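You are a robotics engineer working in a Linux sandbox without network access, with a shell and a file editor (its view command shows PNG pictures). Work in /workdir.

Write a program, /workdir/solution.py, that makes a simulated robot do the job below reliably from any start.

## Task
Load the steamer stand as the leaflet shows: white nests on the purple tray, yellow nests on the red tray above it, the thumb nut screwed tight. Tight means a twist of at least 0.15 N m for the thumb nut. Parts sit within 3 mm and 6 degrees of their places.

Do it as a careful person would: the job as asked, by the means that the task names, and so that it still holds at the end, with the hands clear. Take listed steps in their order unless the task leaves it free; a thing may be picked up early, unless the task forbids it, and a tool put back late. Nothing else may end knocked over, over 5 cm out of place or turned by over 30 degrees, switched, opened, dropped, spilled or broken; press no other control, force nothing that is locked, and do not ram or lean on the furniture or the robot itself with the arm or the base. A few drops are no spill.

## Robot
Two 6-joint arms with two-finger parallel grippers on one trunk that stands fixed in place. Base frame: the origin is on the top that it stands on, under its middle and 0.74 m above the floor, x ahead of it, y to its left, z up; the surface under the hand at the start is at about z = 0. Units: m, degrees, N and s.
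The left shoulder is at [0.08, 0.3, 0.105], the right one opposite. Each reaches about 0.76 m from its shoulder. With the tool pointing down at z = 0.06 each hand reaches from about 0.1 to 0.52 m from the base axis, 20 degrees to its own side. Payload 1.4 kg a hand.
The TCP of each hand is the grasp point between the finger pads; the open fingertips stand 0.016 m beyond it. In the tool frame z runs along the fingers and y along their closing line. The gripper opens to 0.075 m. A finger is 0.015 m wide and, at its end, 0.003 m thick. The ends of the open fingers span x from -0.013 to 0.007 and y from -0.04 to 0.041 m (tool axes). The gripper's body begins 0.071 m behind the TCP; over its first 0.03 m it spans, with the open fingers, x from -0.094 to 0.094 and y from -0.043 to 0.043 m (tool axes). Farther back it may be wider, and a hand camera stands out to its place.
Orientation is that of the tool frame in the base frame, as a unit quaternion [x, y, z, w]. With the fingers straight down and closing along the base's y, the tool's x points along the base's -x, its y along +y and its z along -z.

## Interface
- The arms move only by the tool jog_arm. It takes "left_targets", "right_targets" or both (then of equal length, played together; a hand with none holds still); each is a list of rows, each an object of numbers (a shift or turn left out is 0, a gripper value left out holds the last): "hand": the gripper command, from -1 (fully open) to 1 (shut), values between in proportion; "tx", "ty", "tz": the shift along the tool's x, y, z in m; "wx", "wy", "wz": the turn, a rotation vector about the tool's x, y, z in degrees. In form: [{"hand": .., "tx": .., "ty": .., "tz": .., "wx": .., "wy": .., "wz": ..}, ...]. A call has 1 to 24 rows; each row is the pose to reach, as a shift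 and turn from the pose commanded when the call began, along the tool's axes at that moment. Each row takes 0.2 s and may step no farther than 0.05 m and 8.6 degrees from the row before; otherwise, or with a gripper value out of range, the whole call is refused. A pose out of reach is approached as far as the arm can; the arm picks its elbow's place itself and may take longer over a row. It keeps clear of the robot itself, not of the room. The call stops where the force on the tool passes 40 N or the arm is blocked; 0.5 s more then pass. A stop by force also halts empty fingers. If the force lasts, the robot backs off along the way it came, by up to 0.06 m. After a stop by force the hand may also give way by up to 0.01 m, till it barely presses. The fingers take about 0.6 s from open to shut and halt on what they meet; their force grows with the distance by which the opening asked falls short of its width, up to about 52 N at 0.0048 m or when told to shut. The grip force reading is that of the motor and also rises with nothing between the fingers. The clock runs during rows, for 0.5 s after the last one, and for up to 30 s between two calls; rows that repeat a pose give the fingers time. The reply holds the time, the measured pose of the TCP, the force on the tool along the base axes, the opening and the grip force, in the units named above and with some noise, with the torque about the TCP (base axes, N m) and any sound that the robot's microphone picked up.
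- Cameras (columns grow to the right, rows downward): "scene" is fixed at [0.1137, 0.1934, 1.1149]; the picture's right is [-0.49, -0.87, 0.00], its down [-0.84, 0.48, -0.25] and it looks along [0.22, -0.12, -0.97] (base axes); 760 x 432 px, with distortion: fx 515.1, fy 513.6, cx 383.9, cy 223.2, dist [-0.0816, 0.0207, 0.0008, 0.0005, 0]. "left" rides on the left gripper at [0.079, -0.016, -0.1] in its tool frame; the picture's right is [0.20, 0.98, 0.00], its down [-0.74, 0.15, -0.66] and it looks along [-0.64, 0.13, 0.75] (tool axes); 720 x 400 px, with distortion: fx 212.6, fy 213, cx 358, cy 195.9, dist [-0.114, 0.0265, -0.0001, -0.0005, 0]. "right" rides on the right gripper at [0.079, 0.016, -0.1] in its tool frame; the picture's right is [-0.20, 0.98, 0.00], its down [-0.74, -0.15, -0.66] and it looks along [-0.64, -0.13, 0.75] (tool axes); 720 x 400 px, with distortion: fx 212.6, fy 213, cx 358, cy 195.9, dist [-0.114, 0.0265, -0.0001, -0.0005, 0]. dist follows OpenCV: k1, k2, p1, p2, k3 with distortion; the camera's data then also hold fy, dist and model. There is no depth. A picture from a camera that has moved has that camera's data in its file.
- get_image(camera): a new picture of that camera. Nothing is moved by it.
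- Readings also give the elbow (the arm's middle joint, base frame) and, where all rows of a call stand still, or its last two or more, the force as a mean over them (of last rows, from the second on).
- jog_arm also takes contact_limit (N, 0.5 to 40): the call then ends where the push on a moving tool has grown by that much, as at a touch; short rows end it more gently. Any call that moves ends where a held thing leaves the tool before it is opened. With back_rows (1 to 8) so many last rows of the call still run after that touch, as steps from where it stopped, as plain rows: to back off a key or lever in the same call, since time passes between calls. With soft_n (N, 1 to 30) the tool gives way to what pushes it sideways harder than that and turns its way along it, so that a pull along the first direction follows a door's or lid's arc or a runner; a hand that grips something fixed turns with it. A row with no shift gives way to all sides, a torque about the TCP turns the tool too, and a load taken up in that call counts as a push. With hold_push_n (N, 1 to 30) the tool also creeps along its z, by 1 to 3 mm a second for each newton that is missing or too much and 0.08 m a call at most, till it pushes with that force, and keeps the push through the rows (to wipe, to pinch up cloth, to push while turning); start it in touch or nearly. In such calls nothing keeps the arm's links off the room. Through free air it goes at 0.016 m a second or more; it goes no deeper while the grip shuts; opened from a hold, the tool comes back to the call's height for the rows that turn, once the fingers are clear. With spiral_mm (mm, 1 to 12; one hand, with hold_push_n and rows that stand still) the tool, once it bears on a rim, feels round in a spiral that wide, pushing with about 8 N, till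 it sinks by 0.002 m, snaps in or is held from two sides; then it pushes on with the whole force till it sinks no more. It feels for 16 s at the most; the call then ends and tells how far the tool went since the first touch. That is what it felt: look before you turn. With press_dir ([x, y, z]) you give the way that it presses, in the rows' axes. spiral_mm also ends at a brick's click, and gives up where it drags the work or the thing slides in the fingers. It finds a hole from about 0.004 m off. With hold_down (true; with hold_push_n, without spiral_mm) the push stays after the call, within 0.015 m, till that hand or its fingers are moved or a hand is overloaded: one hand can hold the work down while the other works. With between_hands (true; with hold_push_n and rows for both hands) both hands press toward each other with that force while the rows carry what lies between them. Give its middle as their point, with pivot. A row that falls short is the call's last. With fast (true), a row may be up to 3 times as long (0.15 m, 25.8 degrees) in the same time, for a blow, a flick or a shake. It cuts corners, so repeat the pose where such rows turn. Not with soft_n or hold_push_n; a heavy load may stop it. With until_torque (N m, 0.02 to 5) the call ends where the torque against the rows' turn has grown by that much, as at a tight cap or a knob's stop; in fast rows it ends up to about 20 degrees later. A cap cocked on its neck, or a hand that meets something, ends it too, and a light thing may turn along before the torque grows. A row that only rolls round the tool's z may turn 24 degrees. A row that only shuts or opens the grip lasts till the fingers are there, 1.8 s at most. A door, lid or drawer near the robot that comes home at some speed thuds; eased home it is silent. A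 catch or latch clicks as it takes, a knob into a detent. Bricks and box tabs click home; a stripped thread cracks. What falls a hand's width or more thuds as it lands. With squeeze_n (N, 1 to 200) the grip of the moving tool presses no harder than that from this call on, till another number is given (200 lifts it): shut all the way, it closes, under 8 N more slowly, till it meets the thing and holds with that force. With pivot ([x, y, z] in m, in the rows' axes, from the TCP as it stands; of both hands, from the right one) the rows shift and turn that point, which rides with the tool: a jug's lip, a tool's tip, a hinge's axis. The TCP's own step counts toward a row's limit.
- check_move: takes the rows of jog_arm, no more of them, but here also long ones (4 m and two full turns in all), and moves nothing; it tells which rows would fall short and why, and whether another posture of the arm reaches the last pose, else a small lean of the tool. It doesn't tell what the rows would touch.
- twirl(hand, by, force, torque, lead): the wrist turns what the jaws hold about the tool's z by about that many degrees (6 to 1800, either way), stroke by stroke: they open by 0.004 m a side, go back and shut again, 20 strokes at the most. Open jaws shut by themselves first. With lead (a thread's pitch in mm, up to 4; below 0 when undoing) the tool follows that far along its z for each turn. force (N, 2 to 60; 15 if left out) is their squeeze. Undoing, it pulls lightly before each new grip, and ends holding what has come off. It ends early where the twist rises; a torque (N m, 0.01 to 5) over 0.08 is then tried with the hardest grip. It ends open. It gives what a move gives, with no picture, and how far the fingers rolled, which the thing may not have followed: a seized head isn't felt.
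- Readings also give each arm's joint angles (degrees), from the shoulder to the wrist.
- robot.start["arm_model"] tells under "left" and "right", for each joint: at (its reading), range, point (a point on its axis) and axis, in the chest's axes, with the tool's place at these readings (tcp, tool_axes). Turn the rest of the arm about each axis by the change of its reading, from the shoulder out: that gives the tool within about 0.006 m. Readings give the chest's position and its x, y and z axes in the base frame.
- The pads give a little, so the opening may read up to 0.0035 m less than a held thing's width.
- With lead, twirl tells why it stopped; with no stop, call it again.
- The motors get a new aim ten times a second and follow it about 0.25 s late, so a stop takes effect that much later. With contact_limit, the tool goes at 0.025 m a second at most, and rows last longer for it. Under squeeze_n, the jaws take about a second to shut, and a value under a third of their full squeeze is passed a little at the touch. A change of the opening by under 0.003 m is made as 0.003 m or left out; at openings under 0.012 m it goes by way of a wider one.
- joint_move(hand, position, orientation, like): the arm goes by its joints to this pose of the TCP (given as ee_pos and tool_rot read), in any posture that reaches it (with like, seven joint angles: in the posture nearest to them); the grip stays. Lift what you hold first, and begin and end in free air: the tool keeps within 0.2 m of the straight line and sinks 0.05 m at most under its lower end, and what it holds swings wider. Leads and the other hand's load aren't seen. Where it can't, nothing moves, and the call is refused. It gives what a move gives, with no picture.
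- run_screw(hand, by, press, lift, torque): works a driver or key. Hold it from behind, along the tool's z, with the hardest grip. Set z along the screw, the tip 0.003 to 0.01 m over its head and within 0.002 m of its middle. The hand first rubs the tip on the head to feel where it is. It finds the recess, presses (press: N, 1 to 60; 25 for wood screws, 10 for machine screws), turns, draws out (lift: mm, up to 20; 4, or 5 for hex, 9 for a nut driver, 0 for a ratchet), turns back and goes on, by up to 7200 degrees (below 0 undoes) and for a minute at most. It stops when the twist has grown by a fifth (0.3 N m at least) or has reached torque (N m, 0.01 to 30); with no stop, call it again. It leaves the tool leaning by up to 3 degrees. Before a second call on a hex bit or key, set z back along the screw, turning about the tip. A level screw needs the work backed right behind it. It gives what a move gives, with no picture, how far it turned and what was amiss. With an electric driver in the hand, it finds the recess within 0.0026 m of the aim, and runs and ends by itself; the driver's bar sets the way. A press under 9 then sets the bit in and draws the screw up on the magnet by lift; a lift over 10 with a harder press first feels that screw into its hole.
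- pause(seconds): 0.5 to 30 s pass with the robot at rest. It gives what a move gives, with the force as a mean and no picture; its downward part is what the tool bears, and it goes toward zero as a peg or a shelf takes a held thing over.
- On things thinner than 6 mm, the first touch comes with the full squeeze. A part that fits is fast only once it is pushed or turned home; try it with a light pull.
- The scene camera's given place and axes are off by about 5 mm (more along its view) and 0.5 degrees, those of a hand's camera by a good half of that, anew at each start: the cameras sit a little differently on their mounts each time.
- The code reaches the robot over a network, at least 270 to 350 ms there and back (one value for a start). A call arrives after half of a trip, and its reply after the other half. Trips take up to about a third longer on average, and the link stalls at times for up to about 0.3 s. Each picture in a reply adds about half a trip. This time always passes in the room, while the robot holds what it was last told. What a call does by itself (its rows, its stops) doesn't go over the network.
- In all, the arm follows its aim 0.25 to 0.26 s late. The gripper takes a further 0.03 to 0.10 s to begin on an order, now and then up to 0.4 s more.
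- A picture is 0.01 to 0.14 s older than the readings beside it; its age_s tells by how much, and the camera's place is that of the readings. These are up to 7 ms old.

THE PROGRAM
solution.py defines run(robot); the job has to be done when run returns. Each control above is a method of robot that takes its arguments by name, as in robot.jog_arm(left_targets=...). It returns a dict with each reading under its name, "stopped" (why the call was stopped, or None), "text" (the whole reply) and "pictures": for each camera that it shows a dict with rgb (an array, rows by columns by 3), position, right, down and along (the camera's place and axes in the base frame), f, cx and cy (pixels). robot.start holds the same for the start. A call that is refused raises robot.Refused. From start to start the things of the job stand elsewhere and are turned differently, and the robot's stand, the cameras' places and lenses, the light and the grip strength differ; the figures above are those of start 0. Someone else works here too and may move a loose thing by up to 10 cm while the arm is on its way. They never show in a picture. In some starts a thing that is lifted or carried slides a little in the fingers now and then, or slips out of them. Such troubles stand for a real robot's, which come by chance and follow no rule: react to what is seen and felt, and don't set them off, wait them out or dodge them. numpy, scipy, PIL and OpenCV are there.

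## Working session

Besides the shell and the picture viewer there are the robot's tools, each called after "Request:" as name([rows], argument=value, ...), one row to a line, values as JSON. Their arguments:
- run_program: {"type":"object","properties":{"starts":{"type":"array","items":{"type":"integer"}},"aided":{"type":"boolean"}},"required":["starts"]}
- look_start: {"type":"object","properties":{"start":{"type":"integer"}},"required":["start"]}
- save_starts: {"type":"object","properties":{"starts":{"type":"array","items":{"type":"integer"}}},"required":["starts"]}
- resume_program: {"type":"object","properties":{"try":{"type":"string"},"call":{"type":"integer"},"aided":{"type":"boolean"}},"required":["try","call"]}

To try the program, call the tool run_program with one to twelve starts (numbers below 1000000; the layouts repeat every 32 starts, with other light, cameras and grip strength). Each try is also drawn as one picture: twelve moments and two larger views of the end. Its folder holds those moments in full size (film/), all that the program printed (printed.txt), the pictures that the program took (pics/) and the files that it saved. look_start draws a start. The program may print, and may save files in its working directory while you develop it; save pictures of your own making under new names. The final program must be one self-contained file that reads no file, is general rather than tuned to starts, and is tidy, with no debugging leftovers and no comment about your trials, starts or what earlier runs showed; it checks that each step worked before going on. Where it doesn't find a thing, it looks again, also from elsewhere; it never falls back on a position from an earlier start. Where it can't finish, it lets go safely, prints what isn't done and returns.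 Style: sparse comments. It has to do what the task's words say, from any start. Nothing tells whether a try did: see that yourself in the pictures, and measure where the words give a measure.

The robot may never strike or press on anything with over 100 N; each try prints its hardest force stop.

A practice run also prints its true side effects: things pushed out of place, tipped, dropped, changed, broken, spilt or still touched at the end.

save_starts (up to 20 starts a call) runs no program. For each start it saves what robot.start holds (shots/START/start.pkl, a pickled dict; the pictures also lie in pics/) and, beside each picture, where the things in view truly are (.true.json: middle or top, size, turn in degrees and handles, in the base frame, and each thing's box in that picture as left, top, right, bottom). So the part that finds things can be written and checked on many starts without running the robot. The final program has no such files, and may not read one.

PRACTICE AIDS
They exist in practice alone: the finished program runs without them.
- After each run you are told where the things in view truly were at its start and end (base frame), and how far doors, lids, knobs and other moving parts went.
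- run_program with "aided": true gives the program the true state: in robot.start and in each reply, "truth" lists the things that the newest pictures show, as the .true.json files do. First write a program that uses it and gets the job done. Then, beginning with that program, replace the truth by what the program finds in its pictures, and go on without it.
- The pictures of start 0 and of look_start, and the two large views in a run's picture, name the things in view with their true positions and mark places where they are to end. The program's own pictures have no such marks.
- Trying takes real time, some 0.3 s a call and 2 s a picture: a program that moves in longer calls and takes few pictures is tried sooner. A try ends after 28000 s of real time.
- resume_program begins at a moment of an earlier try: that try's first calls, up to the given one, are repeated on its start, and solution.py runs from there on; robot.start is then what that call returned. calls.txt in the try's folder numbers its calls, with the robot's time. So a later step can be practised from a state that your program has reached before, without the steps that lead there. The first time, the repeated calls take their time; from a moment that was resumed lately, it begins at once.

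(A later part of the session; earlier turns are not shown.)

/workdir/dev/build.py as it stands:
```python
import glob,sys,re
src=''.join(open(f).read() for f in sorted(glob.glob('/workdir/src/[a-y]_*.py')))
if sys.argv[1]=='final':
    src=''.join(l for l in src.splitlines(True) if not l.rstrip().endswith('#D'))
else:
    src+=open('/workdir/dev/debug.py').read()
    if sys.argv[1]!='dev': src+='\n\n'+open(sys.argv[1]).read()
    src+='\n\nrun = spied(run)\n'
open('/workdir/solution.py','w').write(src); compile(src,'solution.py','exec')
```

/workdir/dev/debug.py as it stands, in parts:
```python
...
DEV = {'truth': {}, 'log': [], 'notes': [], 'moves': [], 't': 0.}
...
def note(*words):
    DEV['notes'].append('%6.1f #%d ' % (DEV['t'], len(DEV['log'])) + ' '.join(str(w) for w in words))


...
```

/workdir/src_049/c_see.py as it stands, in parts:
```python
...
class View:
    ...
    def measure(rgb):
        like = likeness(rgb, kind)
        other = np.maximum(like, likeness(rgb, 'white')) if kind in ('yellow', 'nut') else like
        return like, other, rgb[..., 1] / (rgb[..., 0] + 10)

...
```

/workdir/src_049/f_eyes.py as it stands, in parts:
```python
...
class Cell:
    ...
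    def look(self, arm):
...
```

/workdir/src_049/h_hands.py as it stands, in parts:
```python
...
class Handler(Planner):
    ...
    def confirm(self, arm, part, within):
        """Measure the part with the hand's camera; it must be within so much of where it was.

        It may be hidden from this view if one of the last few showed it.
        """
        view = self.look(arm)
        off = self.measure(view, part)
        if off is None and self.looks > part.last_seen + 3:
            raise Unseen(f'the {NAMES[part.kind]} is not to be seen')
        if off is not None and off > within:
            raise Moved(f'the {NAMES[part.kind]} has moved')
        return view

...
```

```bash
cd /workdir && python - <<'EOF'
p='src/h_hands.py'; s=open(p).read()
old='''        It may be hidden from this view if one of the last few showed it.
        """
        view = self.look(arm)
        off = self.measure(view, part)
        if off is None and self.looks > part.last_seen + 3:
'''
new='''        A loose part may be missed in one view; a tray on the stand, which the load can hide, in a few.
        """
        view = self.look(arm)
        off = self.measure(view, part)
        if off is None and self.looks > part.last_seen + (3 if part.seat else 1):
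'''
assert s.count(old)==1
open(p,'w').write(s.replace(old,new))
EOF
cat src/i_nut.py; cat src/g_plan.py
```

```text
# ---------------------------------------------------------------- the thumb nut

NUT_OPENING = GRIPS['nut'][3]


class Screwer(Handler):
    """The arms cannot point straight down at the stud, so a tilted hand swings round it, stroke by stroke."""

    def seat_nut(self, arm, seat):
        nut, tray = arm.load, seat.base
        turn = self.best_turn(arm, seat)

        def goal(height, aside=np.zeros(3)):
            return motion(aside) @ raised(seat.pose @ turn @ inverse(nut.held), height - seat.height)

        tray.mark = None
        self.check_hold(arm, self.approach(arm, tray, inverse(tray.pose) @ goal(STUD_Z + .018)))
        # From the hand's camera, the held nut looks about a millimetre nearer than it is.
        for aside in SEARCH - .0011 * polar(heading_of(arm.tool())):
            arm.hover(goal(STUD_Z - .001, aside), .008)
            self.check_hold(arm, self.confirm(arm, tray, .005))
            if self.start_on_stud(arm, goal(STUD_Z - .001, aside)):
                break
        else:
            raise Trouble('the thumb nut does not go over the stud')
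        arm.glide(goal(THREAD_Z - .002), .02, free=False)
        arm.rest()
        self.let_go(arm, .002)
        seat.offset, nut.seat = raised(seat.offset, THREAD_Z - seat.height), seat
        self.stack.append(nut)
        self.nut_gap(self.confirm(arm, tray, .005))
        arm.glide(raised(arm.tool(), .02), width=NUT_OPENING)

    def nut_gap(self, view):
        """How far the nut stands above the red tray's hub."""
        nut = self.all_of('nut')[0]
        fit = view.fit('nut', nut.pose, np.array([.0007, .0007, .003, DEG, DEG, .001]), (4, 3, 2, 2))
        if fit.good(.5, 20):
            nut.seat.offset[2, 3] = max(TRAY_H, (inverse(nut.seat.base.pose) @ view.pose @ fit.pose)[2, 3])
            self.update()
        note('gap', fit.found, fit.sought, '%.2f' % (((inverse(nut.seat.base.pose) @ view.pose @ fit.pose)[2, 3] - TRAY_H) * 1000), against_truth(self, nut), against_truth(self, self.top()))  #D
        return nut.seat.offset[2, 3] - TRAY_H

    def nut_grasp(self, heading, tilt):
        return upright(self.all_of('nut')[0].place) @ grip_pose('nut', heading, tilt)

    def best_swing(self):
        """The arm, tilt and first heading that give the longest clockwise stroke, and its angle."""
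        nut, options = self.all_of('nut')[0], []
        for arm in self.arms.values():
            headings = bearing_of(nut.place - arm.base) + np.arange(80, -81, -5) * DEG
            tilts = TILTS[TILTS > 17 * DEG]
            grasps = self.nut_grasp(headings, tilts[:, None])
            costs = self.rate(arm, grasps, .004, NUT_OPENING + .006, [nut, self.top()])
            for tilt, row in zip(tilts, costs):
                fine = row < 1.6 + 5 * (1 - np.cos(tilt))
                for first, last in np.flatnonzero(np.diff(np.r_[0, fine, 0])).reshape(-1, 2):
                    if last - first > 6:
                        options.append((arm, tilt, headings[first], headings[first] - headings[last - 1]))
        if not options:
            raise Trouble('no hand can turn the thumb nut')
        return max(options, key=lambda option: option[3] - option[1])

    def swing(self, arm, start, angle, speed, **options):
        """Turn the tool from the pose `start` round the stud."""
        axis = self.top().place
        turns = upright(axis, np.linspace(0, angle, 3 + int(abs(angle) / (2 * DEG)))) @ motion(-axis)
        path, reached = arm.solve(turns @ start, margin=DEG)
        if not reached.all():
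            raise OutOfReach(f'the {arm.name} arm cannot swing round the stud')
        arm.follow(path, speed, **options)

    def stroke(self, arm, tilt, heading, angle, speed, torque):
        """Take the nut from `heading` and turn it. Gives whether the twist rose to `torque`, and the gap before."""
        nut, here = self.all_of('nut')[0], heading_of(arm.tool())
        self.swing(arm, self.nut_grasp(here, tilt), wrap(heading - here), .22)
        gap = self.nut_gap(self.confirm(arm, self.top(), .006))
        arm.settle(self.nut_grasp(heading, tilt), PAD, (.0015, .002, 2 * DEG), tries=2)
        arm.grip(0, 30)
        if arm.width < 2 * NUT_R - .006:
            self.lose(nut)
            raise Trouble('the thumb nut is not on the stud')
        resisted = False
        try:
            self.swing(arm, raised(arm.tool(), .002 * np.sign(angle)), angle, speed, free=False, until_torque=torque)
        except Resisted:
            resisted = True
        note('stroke', 'width %.1f' % (arm.width * 1000), 'turned %.0f' % (wrap(heading_of(arm.tool()) - heading) / DEG), resisted, arm.reply[arm.name + '_moment'], arm.reply[arm.name + '_ft_force'], against_truth(self, nut))  #D
        arm.grip(NUT_OPENING)
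        if arm.adrift:
            arm.find_aim()
        return resisted, gap

    def tighten(self):
        """Run the nut down in quick strokes, then twist it slowly to twice the torque that counts as tight."""
        tray = self.top()
        arm, tilt, heading, angle = self.best_swing()
        note('swing', arm.name, np.array([tilt, heading, angle]) / DEG)  #D
        middle = heading - angle / 2
        self.approach(arm, tray, inverse(tray.pose) @ raised(self.nut_grasp(middle, tilt), .025), NUT_OPENING)
        arm.glide(self.nut_grasp(middle, tilt))
        for _ in range(int(3600 * DEG / angle)):
            snug, gap = self.stroke(arm, tilt, heading, -angle, .2, .2)
            if snug and gap > .0025:
                print('the thumb nut binds before it is down; turning it back')
                self.stroke(arm, tilt, heading - angle, angle, .2, .4)
            elif snug and self.stroke(arm, tilt, middle + 12 * DEG, -24 * DEG, .042, .3)[0]:
                self.tight = True
                return arm.glide(raised(arm.tool(), .025))
        raise Trouble('the thumb nut does not come tight')


# ---------------------------------------------------------------- choosing grips

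PAD = np.array([0, 0, .008])
TILTS, TURNS = np.arange(-30, 51, 5) * DEG, np.arange(36) * 10 * DEG
HOVER = .04
# Height of the pads on each kind of part, its width there, the squeeze (N) and the opening to take it.
GRIPS = {**dict.fromkeys(('purple', 'red'), (.042, 2 * HUB_R, 30, WIDE_OPEN)),
         **dict.fromkeys(('white', 'yellow'), (.0152, 2 * NEST_R, 5, WIDE_OPEN)),
         'nut': (.016, 2 * NUT_R, 25, .054)}


def grip_pose(kind, turn, tilt):
    """The tool's pose in the frame of the part that it holds.

    Fingers that point back toward the arm's foot stay short of the part's middle and use their corners.
    """
    short = np.interp(tilt, [-30 * DEG, -15 * DEG], [.009, 0])[..., None] * polar(turn)
    return tool_pose(GRIPS[kind][0] * UP + short, turn, tilt) @ motion(-PAD)


class Seat:
    """A place for a part: on another part (`base`), or on the table. It is neared from `lift` above."""

    def __init__(self, base, offset, lift=HOVER):
        self.base, self.offset, self.lift = base, offset, lift
        self.height = offset[2, 3] + (base.seat.height if base and base.seat else 0)

    @property
    def pose(self):
        return self.offset if self.base is None else self.base.pose @ self.offset


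class Planner(Cell):
    """Which arm takes which part, how, and to where."""

    def rate(self, arm, T, lift, width, without):
        """Cost of each tool pose and of the way down to it from `lift` above."""
        cost = np.full(T.shape[:-2], np.inf)
        out = T[..., :3, 3] - arm.base
        roll = wrap(heading_of(T) - bearing_of(out))
        use = (np.abs(roll) < 125 * DEG) & (norm(out) < .7)
        if not use.any():
            return cost
        low, reached = arm.solve(T[use])
        high, also = arm.solve(raised(T[use], lift), low)
        use[use] = reached = reached & also
        if not use.any():
            return cost
        Q = np.linspace(low[reached], high[reached], 3)
        gap = self.room.clearance(arm, Q, width, without=without, table=.015, alone=True).min(0)
        tight = np.where(gap > .002, ((.02 - gap).clip(0) / .008) ** 2, np.inf)
        cramped = (1 - np.minimum(Q - arm.low, arm.high - Q).min((0, 2)) / (12 * DEG)).clip(0) ** 2
        stretched = ((50 * DEG - Q[..., 2].min(0)).clip(0) / (12 * DEG)) ** 2
        fingers = T[use][:, :3, 2]
        slanted = 5 * (1 + fingers[:, 2]) + 6 * (-.18 - (fingers * polar(heading_of(T[use]))).sum(1)).clip(0)
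        blind = 3 * self.blind(arm, T[use], without)
        tried = sum(1.5 * np.exp(-(norm(Q[0] - q) / (20 * DEG)) ** 2) for who, q in self.mishaps if who is arm)
        cost[use] = tight + 2 * cramped + stretched + slanted + blind + tried + (roll[use] / (110 * DEG)) ** 2
        return cost

    def blind(self, arm, T, without):
        """At which tool poses something stands between the camera and the fingers."""
        eyes, pads = (T @ arm.lens())[:, :3, 3], (T @ motion(PAD))[:, :3, 3]
        cylinders = np.array(self.room.obstacles(arm, without, alone=True)) + [0, 0, .008, 0, .003]
        return hidden(pads + .033 * unit(eyes - pads), eyes, cylinders)

    def pick_costs(self, arm, part, pose):
        T = pose @ grip_pose(part.kind, TURNS, TILTS[:, None])
        edge_on = (TILTS[:, None] / (5 * DEG) - 6).clip(0) * (part.kind == 'nut')
        return self.rate(arm, T, HOVER, GRIPS[part.kind][3], [part] + self.under(pose)) + edge_on

    def under(self, pose):
        return [self.top(), self.all_of('stand')[0]] if pose[2, 3] > DISC_Z - .005 else []

    def place_costs(self, arm, kind, seat, grips):
        return self.rate(arm, seat.pose @ grips, seat.lift, GRIPS[kind][1] + .008, self.under(seat.pose))

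    def seat_costs(self, arm, kind, seat):
        """For each grip (tilt, turn), the cost of the best way to bring the part to its seat."""
        costs = self.place_costs(arm, kind, seat, grip_pose(kind, TURNS, TILTS[:, None]))
        if kind in ('white', 'yellow') and seat.base:
            # A hand that is tilted far sees its nest edge-on.
            costs += 1.5 * (TILTS[:, None] / (5 * DEG) - 7).clip(0) ** 2
        ways = 4 if kind in ('purple', 'red') and seat.base else len(TURNS)
        return np.tile(costs.reshape(len(TILTS), ways, -1).min(1), ways)

    def table_seats(self, part, between):
        """Free places on the table for this part, those nearest to the point `between` first."""
        x, y = grid(np.arange(.16, .5, .02), np.arange(self.span[0] + part.radius, self.span[1] - part.radius, .02))
        spots = vec(x, y, 0)
        gap = np.minimum(looked_up(self.room.clutter, spots), self.room.leaflet_gap(spots) - .05)
        for other in self.parts:
            if other is not part:
                berth = other.radius + .015 * (other.kind == 'stand')
                gap = np.minimum(gap, norm((spots - other.place)[:, :2]) - berth)
        for arm in self.arms.values():
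            gap = np.minimum(gap, norm(spots - arm.base) - .08)
        gap -= part.radius
        cost = np.where(gap > .008, norm(spots - between) + 5 * (.04 - gap).clip(0), np.inf)
        seats = []
        while len(seats) < 12 and np.isfinite(cost.min()):
            seats.append(Seat(None, upright(spots[cost.argmin()])))
            cost[norm(spots - spots[cost.argmin()]) < .05] = np.inf
        return seats

    def stopover(self, part, picks, near, onward, enough):
        """The best place on the table for a part to wait: its whole cost, the seat, and the cost of each grip."""
        best = np.inf, None, None
        for seat in self.table_seats(part, near):
            there = picks + [self.seat_costs(arm, part.kind, seat) for arm in self.arms.values()]
            cost = there.min() + onward(seat.pose)
            if cost < best[0]:
                best = cost, seat, there
            if best[0] < enough:
                break
        return best

    def move(self, part, seat, costs):
        if not np.isfinite(costs.min()):
            self.dismiss(part)
            raise Trouble(f'no way to bring the {NAMES[part.kind]} to its place')
        k, tilt, turn = np.unravel_index(costs.argmin(), costs.shape)
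        note('chosen', part.kind, list(self.arms)[k], 'tilt %.0f' % (TILTS[tilt] / DEG), 'cost %.1f' % costs.min(), part.place, '->', seat.pose[:3, 3])  #D
        return list(self.arms.values())[k], part, grip_pose(part.kind, TURNS[turn], TILTS[tilt]), seat

    def all_pick_costs(self, part, pose):
        return np.array([self.pick_costs(arm, part, pose) for arm in self.arms.values()])

    def front_of(self, costs):
        """The spot before the arm that has the lowest of these costs."""
        return list(self.arms.values())[costs.min((1, 2)).argmin()].base + [.26, 0, 0]

    def plan(self, kind):
        """The next move as (arm, part, grip, seat). Its seat is on the table if the part must change hands or grip."""
        parts, seats = self.loose(kind), self.seats_for(kind)
        picks = np.array([self.all_pick_costs(part, part.pose) for part in parts])
        places = np.array([[self.seat_costs(arm, kind, seat) for arm in self.arms.values()] for seat in seats])
        direct = picks[:, None] + places
        relayed = picks.min((1, 2, 3))[:, None] + places.min((1, 2, 3)) + 6
        costs = np.minimum(direct.min((2, 3, 4)), relayed)
        pairs = zip(*linear_sum_assignment(np.minimum(costs, 1e3)))
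        i, j = min(pairs, key=lambda pair: costs[pair] - .9 * min(50, places[pair[1]].min()))
        note('plan', kind, np.round(direct.min((2, 3, 4)), 1).tolist(), np.round(relayed, 1).tolist(), i, j)  #D
        if direct[i, j].min() > relayed[i, j]:
            cost, seat, there = self.stopover(
                parts[i], picks[i], (self.front_of(picks[i]) + self.front_of(places[j])) / 2,
                lambda pose: (self.all_pick_costs(parts[i], pose) + places[j]).min(), relayed[i, j])
            if cost + 2 < direct[i, j].min():
                return self.move(parts[i], seat, there)
        return self.move(parts[i], seats[j], direct[i, j])

    def make_room(self):
        """A move for a part that would be hard to get at once the trays are on the stand, or None."""
        stud = Seat(self.all_of('stand')[0], upright((DISC_Z + 2 * TRAY_H) * UP))
        onto_stud = np.array([self.seat_costs(arm, 'nut', stud) for arm in self.arms.values()])

        def later(part, pose):
            heights = [DISC_Z + .005, DISC_Z + TRAY_H + .005][:1 if part.kind == 'white' else 2]
            self.parts += [Part('red', upright(self.top().place * [1, 1, 0] + height * UP)) for height in heights]
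            costs = self.all_pick_costs(part, pose)
            del self.parts[-len(heights):]
            return (costs + onto_stud).min() - onto_stud.min() if part.kind == 'nut' else costs.min()

        for part in self.loose('white') + self.loose('yellow') + self.loose('nut'):
            if norm((part.place - self.top().place)[:2]) < .28 and (stay := later(part, part.pose)) > 3:
                picks = self.all_pick_costs(part, part.pose)
                note('hemmed in', part.kind, part.place, 'now %.1f later %.1f' % (picks.min(), stay))  #D
                if picks.min() + 2 < stay:
                    cost, seat, there = self.stopover(
                        part, picks, self.front_of(picks), lambda pose: later(part, pose), picks.min() + 1)
                    if cost + 1 < stay:
                        return self.move(part, seat, there)

    def righting(self, part):
        """A move that turns a tipped part as far toward upright as one grip allows."""
        body, opening = lying(part.kind, part.lean), GRIPS[part.kind][3]
        middle = apply(body, np.mean([height for _, height in RIMS[part.kind][-2:]]) * UP)
        middle[2] = max(middle[2], .0135)
        grips = tool_pose(middle, TURNS[::18] if part.lean % 180 else TURNS, TILTS[:, None]) @ motion(-PAD)
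        picks = {arm: self.rate(arm, part.pose @ grips, HOVER, opening, [part]) for arm in self.arms.values()}
        arm = min(picks, key=lambda arm: picks[arm].min(1).clip(0, 10).sum())
        seats = self.table_seats(part, arm.base + [.33, 0, 0])[:6]
        ends = tool_pose(.017 * UP, TURNS, TILTS[:, None]) @ motion(-PAD)
        places = np.reshape([self.rate(arm, seat.pose @ ends, HOVER, opening, [part]) for seat in seats],
                            (-1, *ends.shape[:2]))
        leans = lean_of(ends[:, None, None, 0] @ inverse(grips) @ body) / DEG
        askew = np.interp(leans, [10, 100, 180], [0, 22, 120])
        costs = places.min((0, 2), initial=np.inf)[:, None, None] + picks[arm] + askew
        if not np.isfinite(costs.min()):
            raise Trouble(f'no way to set the {NAMES[part.kind]} upright')
        end, tilt, turn = np.unravel_index(costs.argmin(), costs.shape)
        seat, heading = np.unravel_index(places[:, end].argmin(), places[:, end].shape)
        pose = seats[seat].pose @ resting(part.kind, ends[end, heading] @ inverse(grips[tilt, turn]) @ body)
        note('righting', part.kind, part.lean, arm.name, 'tilts', TILTS[[tilt, end]] / DEG, 'to lean %.0f' % (lean_of(pose) / DEG), 'costs', picks[arm][tilt, turn], places[seat, end, heading], pose[:3, 3])  #D
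        return arm, part, grips[tilt, turn], Seat(None, pose)

    def seats_for(self, kind):
        """The seats of this kind that are still empty."""
        top = self.top()
        if kind in ('white', 'yellow'):
            taken = [part.seat.offset[:3, 3] for part in self.stack if part.kind == kind]
            return [Seat(top, upright(pocket + (FLOOR_Z + .0007) * UP), .035) for pocket in pockets(np.eye(4))
                    if all(norm((pocket - place)[:2]) > .01 for place in taken)]
        seat = Seat(top, upright((TRAY_H if top.is_tray else DISC_Z) * UP, top.square))
        seat.lift = STUD_Z + .012 - seat.height
        return [seat]
```

```bash
cd /workdir && grep -n "^class .*Trouble\|^class Trouble\|FAULTS =" -A1 src/*.py; python dev/build.py final && cp solution.py dev/solution_055.py && rm -rf src_055 && cp -r src src_055 && diff dev/solution_049.py solution.py; grep -c "#D\|note(\|DEV\|checkpoint\|traceback\|truth" solution.py; awk 'length > 120' solution.py | wc -l; ls runs | sed 's/.*_start//' | sort -n | uniq | awk '$1>530' | tr '\n' ' '
```

```text
src/a_geo.py:32:class Trouble(Exception):
src/a_geo.py-33-    """A step did not work; it may be tried again."""
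--
src/a_geo.py:36:class OutOfReach(Trouble):
src/a_geo.py-37-    """An arm cannot get to a pose."""
--
src/a_geo.py:40:class Resisted(Trouble):
src/a_geo.py-41-    """A turn has met the torque at which it was to end."""
--
src/a_geo.py:44:class Moved(Trouble):
src/a_geo.py-45-    """A part is not where it was."""
--
src/a_geo.py:48:class Unseen(Trouble):
src/a_geo.py-49-    """A part does not show where it should."""
--
src/a_geo.py:53:FAULTS = (Trouble, ValueError, IndexError)
src/a_geo.py-54-
1685c1685
<         It may be hidden from this view if one of the last few showed it.
---
>         A loose part may be missed in one view; a tray on the stand, which the load can hide, in a few.
1689c1689
<         if off is None and self.looks > part.last_seen + 3:
---
>         if off is None and self.looks > part.last_seen + (3 if part.seat else 1):
0
0
531 532 533 534 535 536 537 538 539 540 541 542 563 
```

Request:
run_program(starts=[543,544,545,546,547,548,549,550,551,552,553,554], aided=false)

```text
start 543: the program ran to its end; ended at 1336 s after 605 calls; force stops 0; side effects: none; picture: runs/055_start543/film.png
truly, at the start (base frame, m): steamer stand middle [0.285, 0.183, 0.074], turned 94.0 degrees; purple lined steaming tray middle [0.215, 0.465, 0.025], turned -12.0 degrees; white noodle nest middle [0.395, 0.351, 0.009], turned 100.0 degrees; white noodle nest middle [0.391, 0.48, 0.009], turned -136.0 degrees; white noodle nest middle [0.493, 0.32, 0.009], turned -169.0 degrees; white noodle nest middle [0.663, 0.453, 0.009], turned -116.0 degrees; red lined steaming tray middle [0.314, -0.109, 0.025], turned -122.0 degrees; yellow noodle nest middle [0.425, 0.132, 0.009], turned 80.0 degrees; yellow noodle nest middle [0.5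, 0.046, 0.009], turned -165.0 degrees; yellow noodle nest middle [0.594, -0.122, 0.009], turned 99.0 degrees; yellow noodle nest middle [0.637, -0.218, 0.009], turned 12.0 degrees; thumb nut middle [0.247, 0.308, 0.012], turned 158.0 degrees; steamer leaflet middle [0.657, 0.157, 0.133], turned -90.0 degrees; plunger cap middle [0.375, 0.61, 0.011], turned 90.0 degrees; stiff dough ball middle [0.265, 0.645, 0.023], turned 90.0 degrees; plunger peg middle [0.375, 0.685, 0.053], turned 90.0 degrees
truly, at the end (base frame, m): purple lined steaming tray middle [0.285, 0.183, 0.057], turned -86.0 degrees; red lined steaming tray middle [0.285, 0.183, 0.107], turned -86.0 degrees; yellow noodle nest middle [0.343, 0.187, 0.097], turned 29.0 degrees; yellow noodle nest middle [0.282, 0.24, 0.097], turned 160.0 degrees; yellow noodle nest middle [0.289, 0.126, 0.097], turned 139.0 degrees; yellow noodle nest middle [0.228, 0.18, 0.097], turned 46.0 degrees; thumb nut middle [0.285, 0.183, 0.144], turned 58.0 degrees; stiff dough ball middle [0.265, 0.645, 0.023], turned 90.0 degrees; stiff dough ball middle [0.265, 0.705, 0.023], turned 90.0 degrees; stiff dough ball middle [0.265, 0.765, 0.023], turned 90.0 degrees; plunger peg middle [0.375, 0.685, 0.053], turned 90.0 degrees; plunger cap middle [0.375, 0.61, 0.011], turned 90.0 degrees
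The stand is loaded and the thumb nut is tight.

start 544: the program ran to its end; ended at 1336 s after 601 calls; force stops 0; side effects: none; picture: runs/055_start544/film.png
truly, at the start (base frame, m): steamer stand middle [0.321, 0.129, 0.074], turned -85.0 degrees; purple lined steaming tray middle [0.339, 0.401, 0.025], turned -82.0 degrees; white noodle nest middle [0.138, 0.166, 0.009], turned -73.0 degrees; white noodle nest middle [0.494, 0.116, 0.009], turned -37.0 degrees; white noodle nest middle [0.524, 0.337, 0.009], turned 63.0 degrees; white noodle nest middle [0.613, 0.425, 0.009], turned 100.0 degrees; red lined steaming tray middle [0.266, -0.128, 0.025], turned 50.0 degrees; yellow noodle nest middle [0.46, -0.027, 0.009], turned -132.0 degrees; yellow noodle nest middle [0.506, -0.279, 0.009], turned -162.0 degrees; yellow noodle nest middle [0.472, -0.192, 0.009], turned -67.0 degrees; yellow noodle nest middle [0.609, -0.218, 0.009], turned -69.0 degrees; thumb nut middle [0.183, 0.264, 0.012], turned -162.0 degrees; plunger cap middle [0.375, 0.56, 0.011], turned 90.0 degrees; steamer leaflet middle [0.678, 0.122, 0.133], turned -89.0 degrees; stiff dough ball middle [0.265, 0.595, 0.023], turned 90.0 degrees; plunger peg middle [0.375, 0.635, 0.053], turned 90.0 degrees
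truly, at the end (base frame, m): purple lined steaming tray middle [0.321, 0.128, 0.057], turned -175.0 degrees; red lined steaming tray middle [0.321, 0.128, 0.107], turned 95.0 degrees; yellow noodle nest middle [0.379, 0.134, 0.097], turned -102.0 degrees; yellow noodle nest middle [0.264, 0.123, 0.097], turned -132.0 degrees; yellow noodle nest middle [0.326, 0.071, 0.097], turned -7.0 degrees; yellow noodle nest middle [0.316, 0.186, 0.097], turned -10.0 degrees; thumb nut middle [0.321, 0.129, 0.144], turned 119.0 degrees; stiff dough ball middle [0.265, 0.595, 0.023], turned 90.0 degrees; stiff dough ball middle [0.265, 0.655, 0.023], turned 90.0 degrees; stiff dough ball middle [0.265, 0.715, 0.023], turned 90.0 degrees; plunger peg middle [0.375, 0.635, 0.053], turned 90.0 degrees; plunger cap middle [0.375, 0.56, 0.011], turned 90.0 degrees
The stand is loaded and the thumb nut is tight.

start 545: the program ran to its end; ended at 2092 s after 961 calls; force stops 0; side effects: none; picture: runs/055_start545/film.png
truly, at the start (base frame, m): steamer stand middle [0.317, 0.025, 0.074], turned 3.0 degrees; purple lined steaming tray middle [0.251, 0.265, 0.025], turned 178.0 degrees; white noodle nest middle [0.432, 0.354, 0.009], turned 74.0 degrees; white noodle nest middle [0.459, 0.132, 0.009], turned -50.0 degrees; white noodle nest middle [0.423, 0.254, 0.009], turned 168.0 degrees; white noodle nest middle [0.535, 0.333, 0.009], turned -76.0 degrees; red lined steaming tray middle [0.248, -0.286, 0.025], turned -115.0 degrees; yellow noodle nest middle [0.436, -0.136, 0.009], turned -164.0 degrees; yellow noodle nest middle [0.594, -0.264, 0.009], turned 110.0 degrees; yellow noodle nest middle [0.478, -0.265, 0.009], turned -64.0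 degrees; yellow noodle nest middle [0.561, -0.371, 0.009], turned -170.0 degrees; thumb nut middle [0.105, 0.018, 0.012], turned 106.0 degrees; plunger cap middle [0.325, 0.46, 0.011], turned 90.0 degrees; plunger peg middle [0.325, 0.535, 0.053], turned 90.0 degrees; stiff dough ball middle [0.215, 0.495, 0.023], turned 90.0 degrees; pale plunger bar middle [0.435, 0.59, 0.008], turned -91.0 degrees
truly, at the end (base frame, m): purple lined steaming tray middle [0.318, 0.026, 0.057], turned -177.0 degrees; red lined steaming tray middle [0.317, 0.026, 0.107], turned 4.0 degrees; yellow noodle nest middle [0.314, 0.085, 0.097], turned -85.0 degrees; yellow noodle nest middle [0.259, 0.021, 0.097], turned 65.0 degrees; yellow noodle nest middle [0.321, -0.031, 0.097], turned 42.0 degrees; yellow noodle nest middle [0.376, 0.03, 0.097], turned -127.0 degrees; thumb nut middle [0.317, 0.025, 0.144], turned 63.0 degrees; stiff dough ball middle [0.215, 0.555, 0.023], turned 90.0 degrees; stiff dough ball middle [0.215, 0.615, 0.023], turned 90.0 degrees; stiff dough ball middle [0.215, 0.495, 0.023], turned 90.0 degrees; plunger peg middle [0.325, 0.535, 0.053], turned 90.0 degrees; knurled collar middle [0.325, 0.625, 0.007], turned 90.0 degrees; plunger cap middle [0.325, 0.46, 0.011], turned 90.0 degrees
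something has moved while the arms were calibrated
the purple tray is not seen in the hand
The stand is loaded and the thumb nut is tight.

start 546: the program ran to its end; ended at 1547 s after 727 calls; force stops 0; side effects: none; picture: runs/055_start546/film.png
truly, at the start (base frame, m): steamer stand middle [0.179, -0.017, 0.074], turned -54.0 degrees; purple lined steaming tray middle [0.336, 0.234, 0.025], turned 1.0 degrees; white noodle nest middle [0.499, -0.033, 0.009], turned 83.0 degrees; white noodle nest middle [0.352, 0.03, 0.009], turned -54.0 degrees; white noodle nest middle [0.638, 0.26, 0.009], turned 45.0 degrees; white noodle nest middle [0.49, 0.075, 0.009], turned 114.0 degrees; red lined steaming tray middle [0.236, -0.343, 0.025], turned -173.0 degrees; yellow noodle nest middle [0.457, -0.207, 0.009], turned -28.0 degrees; yellow noodle nest middle [0.41, -0.117, 0.009], turned 8.0 degrees; yellow noodle nest middle [0.49, -0.311, 0.009], turned -166.0 degrees; yellow noodle nest middle [0.426, -0.501, 0.009], turned 138.0 degrees; thumb nut middle [0.215, -0.187, 0.012], turned -77.0 degrees; plunger cap middle [0.375, 0.41, 0.011], turned 90.0 degrees; plunger peg middle [0.375, 0.485, 0.053], turned 90.0 degrees; stiff dough ball middle [0.265, 0.445, 0.023], turned 90.0 degrees; stiff dough ball middle [0.265, 0.505, 0.023], turned 90.0 degrees
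truly, at the end (base frame, m): purple lined steaming tray middle [0.179, -0.017, 0.057], turned -55.0 degrees; red lined steaming tray middle [0.179, -0.017, 0.107], turned -54.0 degrees; yellow noodle nest middle [0.133, -0.051, 0.097], turned 5.0 degrees; yellow noodle nest middle [0.226, 0.019, 0.097], turned 41.0 degrees; yellow noodle nest middle [0.214, -0.063, 0.097], turned -55.0 degrees; yellow noodle nest middle [0.146, 0.03, 0.097], turned -116.0 degrees; thumb nut middle [0.179, -0.017, 0.144], turned -37.0 degrees; stiff dough ball middle [0.265, 0.565, 0.023], turned 90.0 degrees; stiff dough ball middle [0.265, 0.505, 0.023], turned 90.0 degrees; stiff dough ball middle [0.265, 0.445, 0.023], turned 90.0 degrees; plunger peg middle [0.375, 0.485, 0.053], turned 90.0 degrees; knurled collar middle [0.375, 0.575, 0.007], turned 90.0 degrees; plunger cap middle [0.375, 0.41, 0.011], turned 90.0 degrees; six-sided die ring middle [0.27, 0.87, 0.018], turned -90.0 degrees
the right arm stopped: stopped in row 6 (right hand): the held thing left the tool; the commanded pose is now the measured one
the yellow nest has slipped out of the hand
The stand is loaded and the thumb nut is tight.

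start 547: the program ran to its end; ended at 1397 s after 654 calls; force stops 0; side effects: none; picture: runs/055_start547/film.png
truly, at the start (base frame, m): steamer stand middle [0.345, 0.07, 0.074], turned -90.0 degrees; purple lined steaming tray middle [0.251, 0.308, 0.025], turned -27.0 degrees; white noodle nest middle [0.483, 0.11, 0.009], turned 53.0 degrees; white noodle nest middle [0.459, 0.221, 0.009], turned 120.0 degrees; white noodle nest middle [0.465, 0.353, 0.009], turned 58.0 degrees; white noodle nest middle [0.584, 0.4, 0.009], turned 173.0 degrees; red lined steaming tray middle [0.24, -0.141, 0.025], turned -173.0 degrees; yellow noodle nest middle [0.506, 0.017, 0.009], turned 91.0 degrees; yellow noodle nest middle [0.474, -0.115, 0.009], turned 114.0 degrees; yellow noodle nest middle [0.606, -0.196, 0.009], turned -67.0 degrees; yellow noodle nest middle [0.421, -0.214, 0.009], turned 101.0 degrees; thumb nut middle [0.215, 0.052, 0.012], turned 29.0 degrees; plunger cap middle [0.375, 0.51, 0.011], turned 90.0 degrees; stiff dough ball middle [0.265, 0.545, 0.023], turned 90.0 degrees; plunger peg middle [0.375, 0.585, 0.053], turned 90.0 degrees; steamer leaflet middle [0.674, 0.107, 0.133], turned -92.0 degrees
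truly, at the end (base frame, m): purple lined steaming tray middle [0.345, 0.07, 0.057], turned -89.0 degrees; red lined steaming tray middle [0.345, 0.07, 0.107], turned 180.0 degrees; yellow noodle nest middle [0.404, 0.07, 0.097], turned 58.0 degrees; yellow noodle nest middle [0.345, 0.013, 0.097], turned 161.0 degrees; yellow noodle nest middle [0.346, 0.129, 0.097], turned -6.0 degrees; yellow noodle nest middle [0.287, 0.072, 0.097], turned 106.0 degrees; thumb nut middle [0.345, 0.07, 0.144], turned -2.0 degrees; stiff dough ball middle [0.265, 0.545, 0.023], turned 90.0 degrees; stiff dough ball middle [0.265, 0.605, 0.023], turned 90.0 degrees; stiff dough ball middle [0.265, 0.665, 0.023], turned 90.0 degrees; plunger peg middle [0.375, 0.585, 0.053], turned 90.0 degrees; plunger cap middle [0.375, 0.51, 0.011], turned 90.0 degrees; knurled collar middle [0.375, 0.675, 0.007], turned 90.0 degrees
The stand is loaded and the thumb nut is tight.

start 548: the program ran to its end; ended at 1457 s after 673 calls; force stops 0; side effects: none; picture: runs/055_start548/film.png
truly, at the start (base frame, m): steamer stand middle [0.361, 0.082, 0.074], turned 138.0 degrees; purple lined steaming tray middle [0.425, 0.348, 0.025], turned 25.0 degrees; white noodle nest middle [0.467, -0.039, 0.009], turned 5.0 degrees; white noodle nest middle [0.572, 0.079, 0.009], turned 75.0 degrees; white noodle nest middle [0.547, 0.203, 0.009], turned 99.0 degrees; white noodle nest middle [0.657, 0.167, 0.009], turned -171.0 degrees; red lined steaming tray middle [0.13, -0.098, 0.025], turned -44.0 degrees; yellow noodle nest middle [0.29, 0.211, 0.009], turned -104.0 degrees; yellow noodle nest middle [0.372, -0.334, 0.009], turned -68.0 degrees; yellow noodle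 nest middle [0.326, -0.178, 0.009], turned 127.0 degrees; yellow noodle nest middle [0.252, -0.275, 0.009], turned -136.0 degrees; thumb nut middle [0.28, -0.011, 0.012], turned -95.0 degrees; stiff dough ball middle [0.643, 0.481, 0.023], turned 45.0 degrees; plunger cap middle [0.697, 0.378, 0.011], turned 45.0 degrees; steamer leaflet middle [0.602, -0.122, 0.133], turned -135.0 degrees; stiff dough ball middle [0.686, 0.523, 0.023], turned 45.0 degrees
truly, at the end (base frame, m): purple lined steaming tray middle [0.361, 0.083, 0.057], turned -42.0 degrees; red lined steaming tray middle [0.361, 0.083, 0.107], turned 48.0 degrees; yellow noodle nest middle [0.401, 0.126, 0.097], turned -26.0 degrees; yellow noodle nest middle [0.404, 0.045, 0.097], turned 35.0 degrees; yellow noodle nest middle [0.319, 0.122, 0.097], turned 131.0 degrees; yellow noodle nest middle [0.323, 0.041, 0.097], turned -62.0 degrees; thumb nut middle [0.361, 0.082, 0.144], turned -106.0 degrees
The stand is loaded and the thumb nut is tight.

start 549: the program ran to its end; ended at 1684 s after 794 calls; force stops 0; side effects: none; picture: runs/055_start549/film.png
truly, at the start (base frame, m): steamer stand middle [0.34, -0.251, 0.074], turned -81.0 degrees; purple lined steaming tray middle [0.229, -0.017, 0.025], turned -99.0 degrees; white noodle nest middle [0.485, -0.203, 0.009], turned 89.0 degrees; white noodle nest middle [0.409, -0.035, 0.009], turned 53.0 degrees; white noodle nest middle [0.506, -0.014, 0.009], turned 118.0 degrees; white noodle nest middle [0.444, 0.095, 0.009], turned 144.0 degrees; red lined steaming tray middle [0.171, -0.526, 0.025], turned 118.0 degrees; yellow noodle nest middle [0.504, -0.317, 0.009], turned 91.0 degrees; yellow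 noodle nest middle [0.425, -0.441, 0.009], turned 90.0 degrees; yellow noodle nest middle [0.56, -0.552, 0.009], turned 138.0 degrees; yellow noodle nest middle [0.464, -0.607, 0.009], turned -43.0 degrees; thumb nut middle [0.17, -0.273, 0.012], turned 117.0 degrees; plunger peg middle [0.375, 0.285, 0.053], turned 90.0 degrees; plunger cap middle [0.375, 0.21, 0.011], turned 90.0 degrees; knurled collar middle [0.375, 0.375, 0.007], turned 90.0 degrees; pale plunger bar middle [0.485, 0.34, 0.008], turned -91.0 degrees
truly, at the end (base frame, m): steamer stand middle [0.34, -0.251, 0.074], turned -81.0 degrees; purple lined steaming tray middle [0.341, -0.251, 0.057], turned -171.0 degrees; white noodle nest middle [0.398, -0.242, 0.047], turned 84.0 degrees; white noodle nest middle [0.349, -0.308, 0.047], turned -25.0 degrees; white noodle nest middle [0.332, -0.194, 0.047], turned 87.0 degrees; white noodle nest middle [0.284, -0.259, 0.047], turned 94.0 degrees; red lined steaming tray middle [0.34, -0.251, 0.107], turned -171.0 degrees; yellow noodle nest middle [0.284, -0.26, 0.097], turned 72.0 degrees; yellow noodle nest middle [0.349, -0.308, 0.097], turned 71.0 degrees; yellow noodle nest middle [0.331, -0.195, 0.097], turned 128.0 degrees; yellow noodle nest middle [0.398, -0.241, 0.097], turned 37.0 degrees; thumb nut middle [0.34, -0.251, 0.144], turned 135.0 degrees; six-sided die ring middle [0.27, 0.67, 0.018], turned -90.0 degrees; stiff dough ball middle [0.265, 0.365, 0.023], turned 90.0 degrees; stiff dough ball middle [0.265, 0.305, 0.023], turned 90.0 degrees
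something has moved while the arms were calibrated
The stand is loaded and the thumb nut is tight.

start 550: the program ran to its end; ended at 1363 s after 649 calls; force stops 0; side effects: none; picture: runs/055_start550/film.png
truly, at the start (base frame, m): steamer stand middle [0.351, -0.212, 0.074], turned -89.0 degrees; purple lined steaming tray middle [0.199, 0.044, 0.025], turned 69.0 degrees; white noodle nest middle [0.483, -0.225, 0.009], turned 92.0 degrees; white noodle nest middle [0.463, -0.075, 0.009], turned 131.0 degrees; white noodle nest middle [0.388, 0.054, 0.009], turned -156.0 degrees; white noodle nest middle [0.563, 0.127, 0.009], turned -159.0 degrees; red lined steaming tray middle [0.235, -0.488, 0.025], turned -75.0 degrees; yellow noodle nest middle [0.416, -0.411, 0.009], turned 151.0 degrees; yellow noodle nest middle [0.17, -0.285, 0.009], turned 19.0 degrees; yellow noodle nest middle [0.439, -0.568, 0.009], turned 164.0 degrees; yellow noodle nest middle [0.646, -0.532, 0.009], turned 0.0 degrees; thumb nut middle [0.24, -0.325, 0.012], turned 90.0 degrees; plunger peg middle [0.375, 0.285, 0.053], turned 90.0 degrees; plunger cap middle [0.375, 0.21, 0.011], turned 90.0 degrees; knurled collar middle [0.375, 0.375, 0.007], turned 90.0 degrees; pale plunger bar middle [0.485, 0.34, 0.008], turned -91.0 degrees
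truly, at the end (base frame, m): steamer stand middle [0.351, -0.212, 0.074], turned -89.0 degrees; purple lined steaming tray middle [0.351, -0.212, 0.057], turned 2.0 degrees; white noodle nest middle [0.354, -0.269, 0.047], turned 76.0 degrees; white noodle nest middle [0.41, -0.21, 0.047], turned 91.0 degrees; white noodle nest middle [0.293, -0.213, 0.047], turned 162.0 degrees; white noodle nest middle [0.35, -0.153, 0.047], turned 141.0 degrees; red lined steaming tray middle [0.351, -0.212, 0.107], turned 2.0 degrees; yellow noodle nest middle [0.35, -0.155, 0.097], turned -145.0 degrees; yellow noodle nest middle [0.354, -0.27, 0.097], turned -55.0 degrees; yellow noodle nest middle [0.41, -0.21, 0.097], turned -172.0 degrees; yellow noodle nest middle [0.294, -0.214, 0.097], turned -37.0 degrees; thumb nut middle [0.351, -0.212, 0.144], turned 36.0 degrees; six-sided die ring middle [0.27, 0.67, 0.018], turned -90.0 degrees; stiff dough ball middle [0.265, 0.365, 0.023], turned 90.0 degrees; stiff dough ball middle [0.265, 0.305, 0.023], turned 90.0 degrees
The stand is loaded and the thumb nut is tight.

start 551: the program ran to its end; ended at 1711 s after 786 calls; force stops 0; side effects: none; picture: runs/055_start551/film.png
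truly, at the start (base frame, m): steamer stand middle [0.345, 0.135, 0.074], turned -91.0 degrees; purple lined steaming tray middle [0.264, 0.367, 0.025], turned -25.0 degrees; white noodle nest middle [0.489, 0.299, 0.009], turned -20.0 degrees; white noodle nest middle [0.465, 0.397, 0.009], turned 111.0 degrees; white noodle nest middle [0.47, 0.526, 0.009], turned -125.0 degrees; white noodle nest middle [0.583, 0.439, 0.009], turned 146.0 degrees; red lined steaming tray middle [0.208, -0.094, 0.025], turned 161.0 degrees; yellow noodle nest middle [0.531, 0.13, 0.009], turned 82.0 degrees; yellow noodle nest middle [0.398, -0.038, 0.009], turned 110.0 degrees; yellow noodle nest middle [0.41, -0.127, 0.009], turned -98.0 degrees; yellow noodle nest middle [0.646, -0.15, 0.009], turned -68.0 degrees; thumb nut middle [0.151, 0.073, 0.012], turned -25.0 degrees; steamer leaflet middle [0.678, 0.156, 0.133], turned -90.0 degrees; plunger cap middle [0.375, 0.61, 0.011], turned 90.0 degrees; stiff dough ball middle [0.265, 0.645, 0.023], turned 90.0 degrees; plunger peg middle [0.375, 0.685, 0.053], turned 90.0 degrees
truly, at the end (base frame, m): purple lined steaming tray middle [0.345, 0.134, 0.057], turned -91.0 degrees; red lined steaming tray middle [0.346, 0.135, 0.107], turned 179.0 degrees; yellow noodle nest middle [0.347, 0.192, 0.097], turned 77.0 degrees; yellow noodle nest middle [0.404, 0.133, 0.097], turned 114.0 degrees; yellow noodle nest middle [0.344, 0.077, 0.097], turned -67.0 degrees; yellow noodle nest middle [0.288, 0.136, 0.097], turned -68.0 degrees; thumb nut middle [0.345, 0.135, 0.144], turned -28.0 degrees; stiff dough ball middle [0.265, 0.645, 0.023], turned 90.0 degrees; stiff dough ball middle [0.265, 0.705, 0.023], turned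 90.0 degrees; stiff dough ball middle [0.265, 0.765, 0.023], turned 90.0 degrees; plunger peg middle [0.375, 0.685, 0.053], turned 90.0 degrees; plunger cap middle [0.375, 0.61, 0.011], turned 90.0 degrees
something has moved while the arms were calibrated
The stand is loaded and the thumb nut is tight.

start 552: the program ran to its end; ended at 1358 s after 619 calls; force stops 0; side effects: none; picture: runs/055_start552/film.png
truly, at the start (base frame, m): steamer stand middle [0.319, -0.144, 0.074], turned -89.0 degrees; purple lined steaming tray middle [0.229, 0.114, 0.025], turned 20.0 degrees; white noodle nest middle [0.467, -0.006, 0.009], turned 6.0 degrees; white noodle nest middle [0.408, 0.194, 0.009], turned -83.0 degrees; white noodle nest middle [0.49, 0.1, 0.009], turned 151.0 degrees; white noodle nest middle [0.506, 0.229, 0.009], turned 7.0 degrees; red lined steaming tray middle [0.268, -0.444, 0.025], turned 150.0 degrees; yellow noodle nest middle [0.466, -0.376, 0.009], turned 64.0 degrees; yellow noodle nest middle [0.49, -0.191, 0.009], turned 59.0 degrees; yellow noodle nest middle [0.614, -0.428, 0.009], turned -88.0 degrees; yellow noodle nest middle [0.583, -0.551, 0.009], turned -84.0 degrees; thumb nut middle [0.247, -0.268, 0.012], turned 65.0 degrees; plunger cap middle [0.375, 0.31, 0.011], turned 90.0 degrees; plunger peg middle [0.375, 0.385, 0.053], turned 90.0 degrees; stiff dough ball middle [0.265, 0.345, 0.023], turned 90.0 degrees; stiff dough ball middle [0.265, 0.405, 0.023], turned 90.0 degrees
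truly, at the end (base frame, m): steamer stand middle [0.319, -0.144, 0.074], turned -89.0 degrees; purple lined steaming tray middle [0.319, -0.144, 0.057], turned 1.0 degrees; white noodle nest middle [0.377, -0.144, 0.047], turned -20.0 degrees; white noodle nest middle [0.317, -0.087, 0.047], turned -143.0 degrees; white noodle nest middle [0.318, -0.201, 0.047], turned -174.0 degrees; white noodle nest middle [0.26, -0.145, 0.047], turned 8.0 degrees; red lined steaming tray middle [0.319, -0.144, 0.107], turned -179.0 degrees; yellow noodle nest middle [0.317, -0.087, 0.097], turned 119.0 degrees; yellow noodle nest middle [0.376, -0.143, 0.097], turned 40.0 degrees; yellow noodle nest middle [0.26, -0.145, 0.097], turned -63.0 degrees; yellow noodle nest middle [0.318, -0.202, 0.097], turned 2.0 degrees; thumb nut middle [0.319, -0.144, 0.144], turned 14.0 degrees; stiff dough ball middle [0.265, 0.465, 0.023], turned 90.0 degrees; stiff dough ball middle [0.265, 0.405, 0.023], turned 90.0 degrees; stiff dough ball middle [0.265, 0.345, 0.023], turned 90.0 degrees; six-sided die ring middle [0.27, 0.77, 0.018], turned -90.0 degrees
The stand is loaded and the thumb nut is tight.

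start 553: the program ran to its end; ended at 1831 s after 834 calls; force stops 0; side effects: none; picture: runs/055_start553/film.png
truly, at the start (base frame, m): steamer stand middle [0.345, -0.186, 0.074], turned -95.0 degrees; purple lined steaming tray middle [0.217, 0.05, 0.025], turned -71.0 degrees; white noodle nest middle [0.495, -0.18, 0.009], turned 90.0 degrees; white noodle nest middle [0.503, -0.097, 0.009], turned 2.0 degrees; white noodle nest middle [0.444, 0.048, 0.009], turned 166.0 degrees; white noodle nest middle [0.636, 0.047, 0.009], turned 177.0 degrees; red lined steaming tray middle [0.224, -0.488, 0.025], turned 171.0 degrees; yellow noodle nest middle [0.515, -0.275, 0.009], turned -123.0 degrees; yellow noodle nest middle [0.495, -0.368, 0.009], turned 130.0 degrees; yellow noodle nest middle [0.427, -0.51, 0.009], turned 157.0 degrees; yellow noodle nest middle [0.554, -0.61, 0.009], turned -107.0 degrees; thumb nut middle [0.335, -0.322, 0.012], turned 159.0 degrees; plunger peg middle [0.375, 0.285, 0.053], turned 90.0 degrees; plunger cap middle [0.375, 0.21, 0.011], turned 90.0 degrees; knurled collar middle [0.375, 0.375, 0.007], turned 90.0 degrees; pale plunger bar middle [0.485, 0.34, 0.008], turned -91.0 degrees
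truly, at the end (base frame, m): steamer stand middle [0.357, -0.117, 0.074], turned -96.0 degrees; purple lined steaming tray middle [0.358, -0.117, 0.057], turned -97.0 degrees; white noodle nest middle [0.365, -0.06, 0.047], turned 160.0 degrees; white noodle nest middle [0.415, -0.124, 0.047], turned -51.0 degrees; white noodle nest middle [0.299, -0.11, 0.047], turned 154.0 degrees; white noodle nest middle [0.351, -0.175, 0.047], turned 45.0 degrees; red lined steaming tray middle [0.357, -0.117, 0.107], turned -96.0 degrees; yellow noodle nest middle [0.299, -0.111, 0.097], turned -90.0 degrees; yellow noodle nest middle [0.364, -0.06, 0.097], turned -161.0 degrees; yellow noodle nest middle [0.415, -0.123, 0.097], turned -145.0 degrees; yellow noodle nest middle [0.351, -0.174, 0.097], turned -14.0 degrees; thumb nut middle [0.357, -0.117, 0.144], turned 174.0 degrees; six-sided die ring middle [0.27, 0.67, 0.018], turned -90.0 degrees; stiff dough ball middle [0.265, 0.365, 0.023], turned 90.0 degrees; stiff dough ball middle [0.265, 0.305, 0.023], turned 90.0 degrees
something has moved while the arms were calibrated
The stand is loaded and the thumb nut is tight.

start 554: the program ran to its end; ended at 1367 s after 645 calls; force stops 0; side effects: none; picture: runs/055_start554/film.png
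truly, at the start (base frame, m): steamer stand middle [0.337, -0.213, 0.074], turned -73.0 degrees; purple lined steaming tray middle [0.284, 0.056, 0.025], turned 14.0 degrees; white noodle nest middle [0.519, -0.18, 0.009], turned 93.0 degrees; white noodle nest middle [0.506, -0.094, 0.009], turned 134.0 degrees; white noodle nest middle [0.502, 0.033, 0.009], turned 177.0 degrees; white noodle nest middle [0.588, 0.078, 0.009], turned -154.0 degrees; red lined steaming tray middle [0.216, -0.572, 0.025], turned 142.0 degrees; yellow noodle nest middle [0.493, -0.278, 0.009], turned -121.0 degrees; yellow noodle nest middle [0.449, -0.369, 0.009], turned 79.0 degrees; yellow noodle nest middle [0.428, -0.489, 0.009], turned 54.0 degrees; yellow noodle nest middle [0.505, -0.623, 0.009], turned 168.0 degrees; thumb nut middle [0.158, -0.307, 0.012], turned -156.0 degrees; plunger peg middle [0.375, 0.285, 0.053], turned 90.0 degrees; plunger cap middle [0.375, 0.21, 0.011], turned 90.0 degrees; knurled collar middle [0.375, 0.375, 0.007], turned 90.0 degrees; pale plunger bar middle [0.485, 0.34, 0.008], turned -91.0 degrees
truly, at the end (base frame, m): steamer stand middle [0.337, -0.213, 0.074], turned -73.0 degrees; purple lined steaming tray middle [0.338, -0.213, 0.057], turned 16.0 degrees; white noodle nest middle [0.354, -0.269, 0.047], turned -50.0 degrees; white noodle nest middle [0.393, -0.196, 0.047], turned 59.0 degrees; white noodle nest middle [0.283, -0.229, 0.047], turned 162.0 degrees; white noodle nest middle [0.322, -0.157, 0.047], turned -159.0 degrees; red lined steaming tray middle [0.338, -0.213, 0.107], turned -164.0 degrees; yellow noodle nest middle [0.283, -0.228, 0.097], turned -29.0 degrees; yellow noodle nest middle [0.394, -0.196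, 0.097], turned 93.0 degrees; yellow noodle nest middle [0.354, -0.269, 0.097], turned 54.0 degrees; yellow noodle nest middle [0.321, -0.157, 0.097], turned -61.0 degrees; thumb nut middle [0.337, -0.213, 0.144], turned -125.0 degrees; six-sided die ring middle [0.27, 0.67, 0.018], turned -90.0 degrees; stiff dough ball middle [0.265, 0.365, 0.023], turned 90.0 degrees; stiff dough ball middle [0.265, 0.305, 0.023], turned 90.0 degrees
The stand is loaded and the thumb nut is tight.
```

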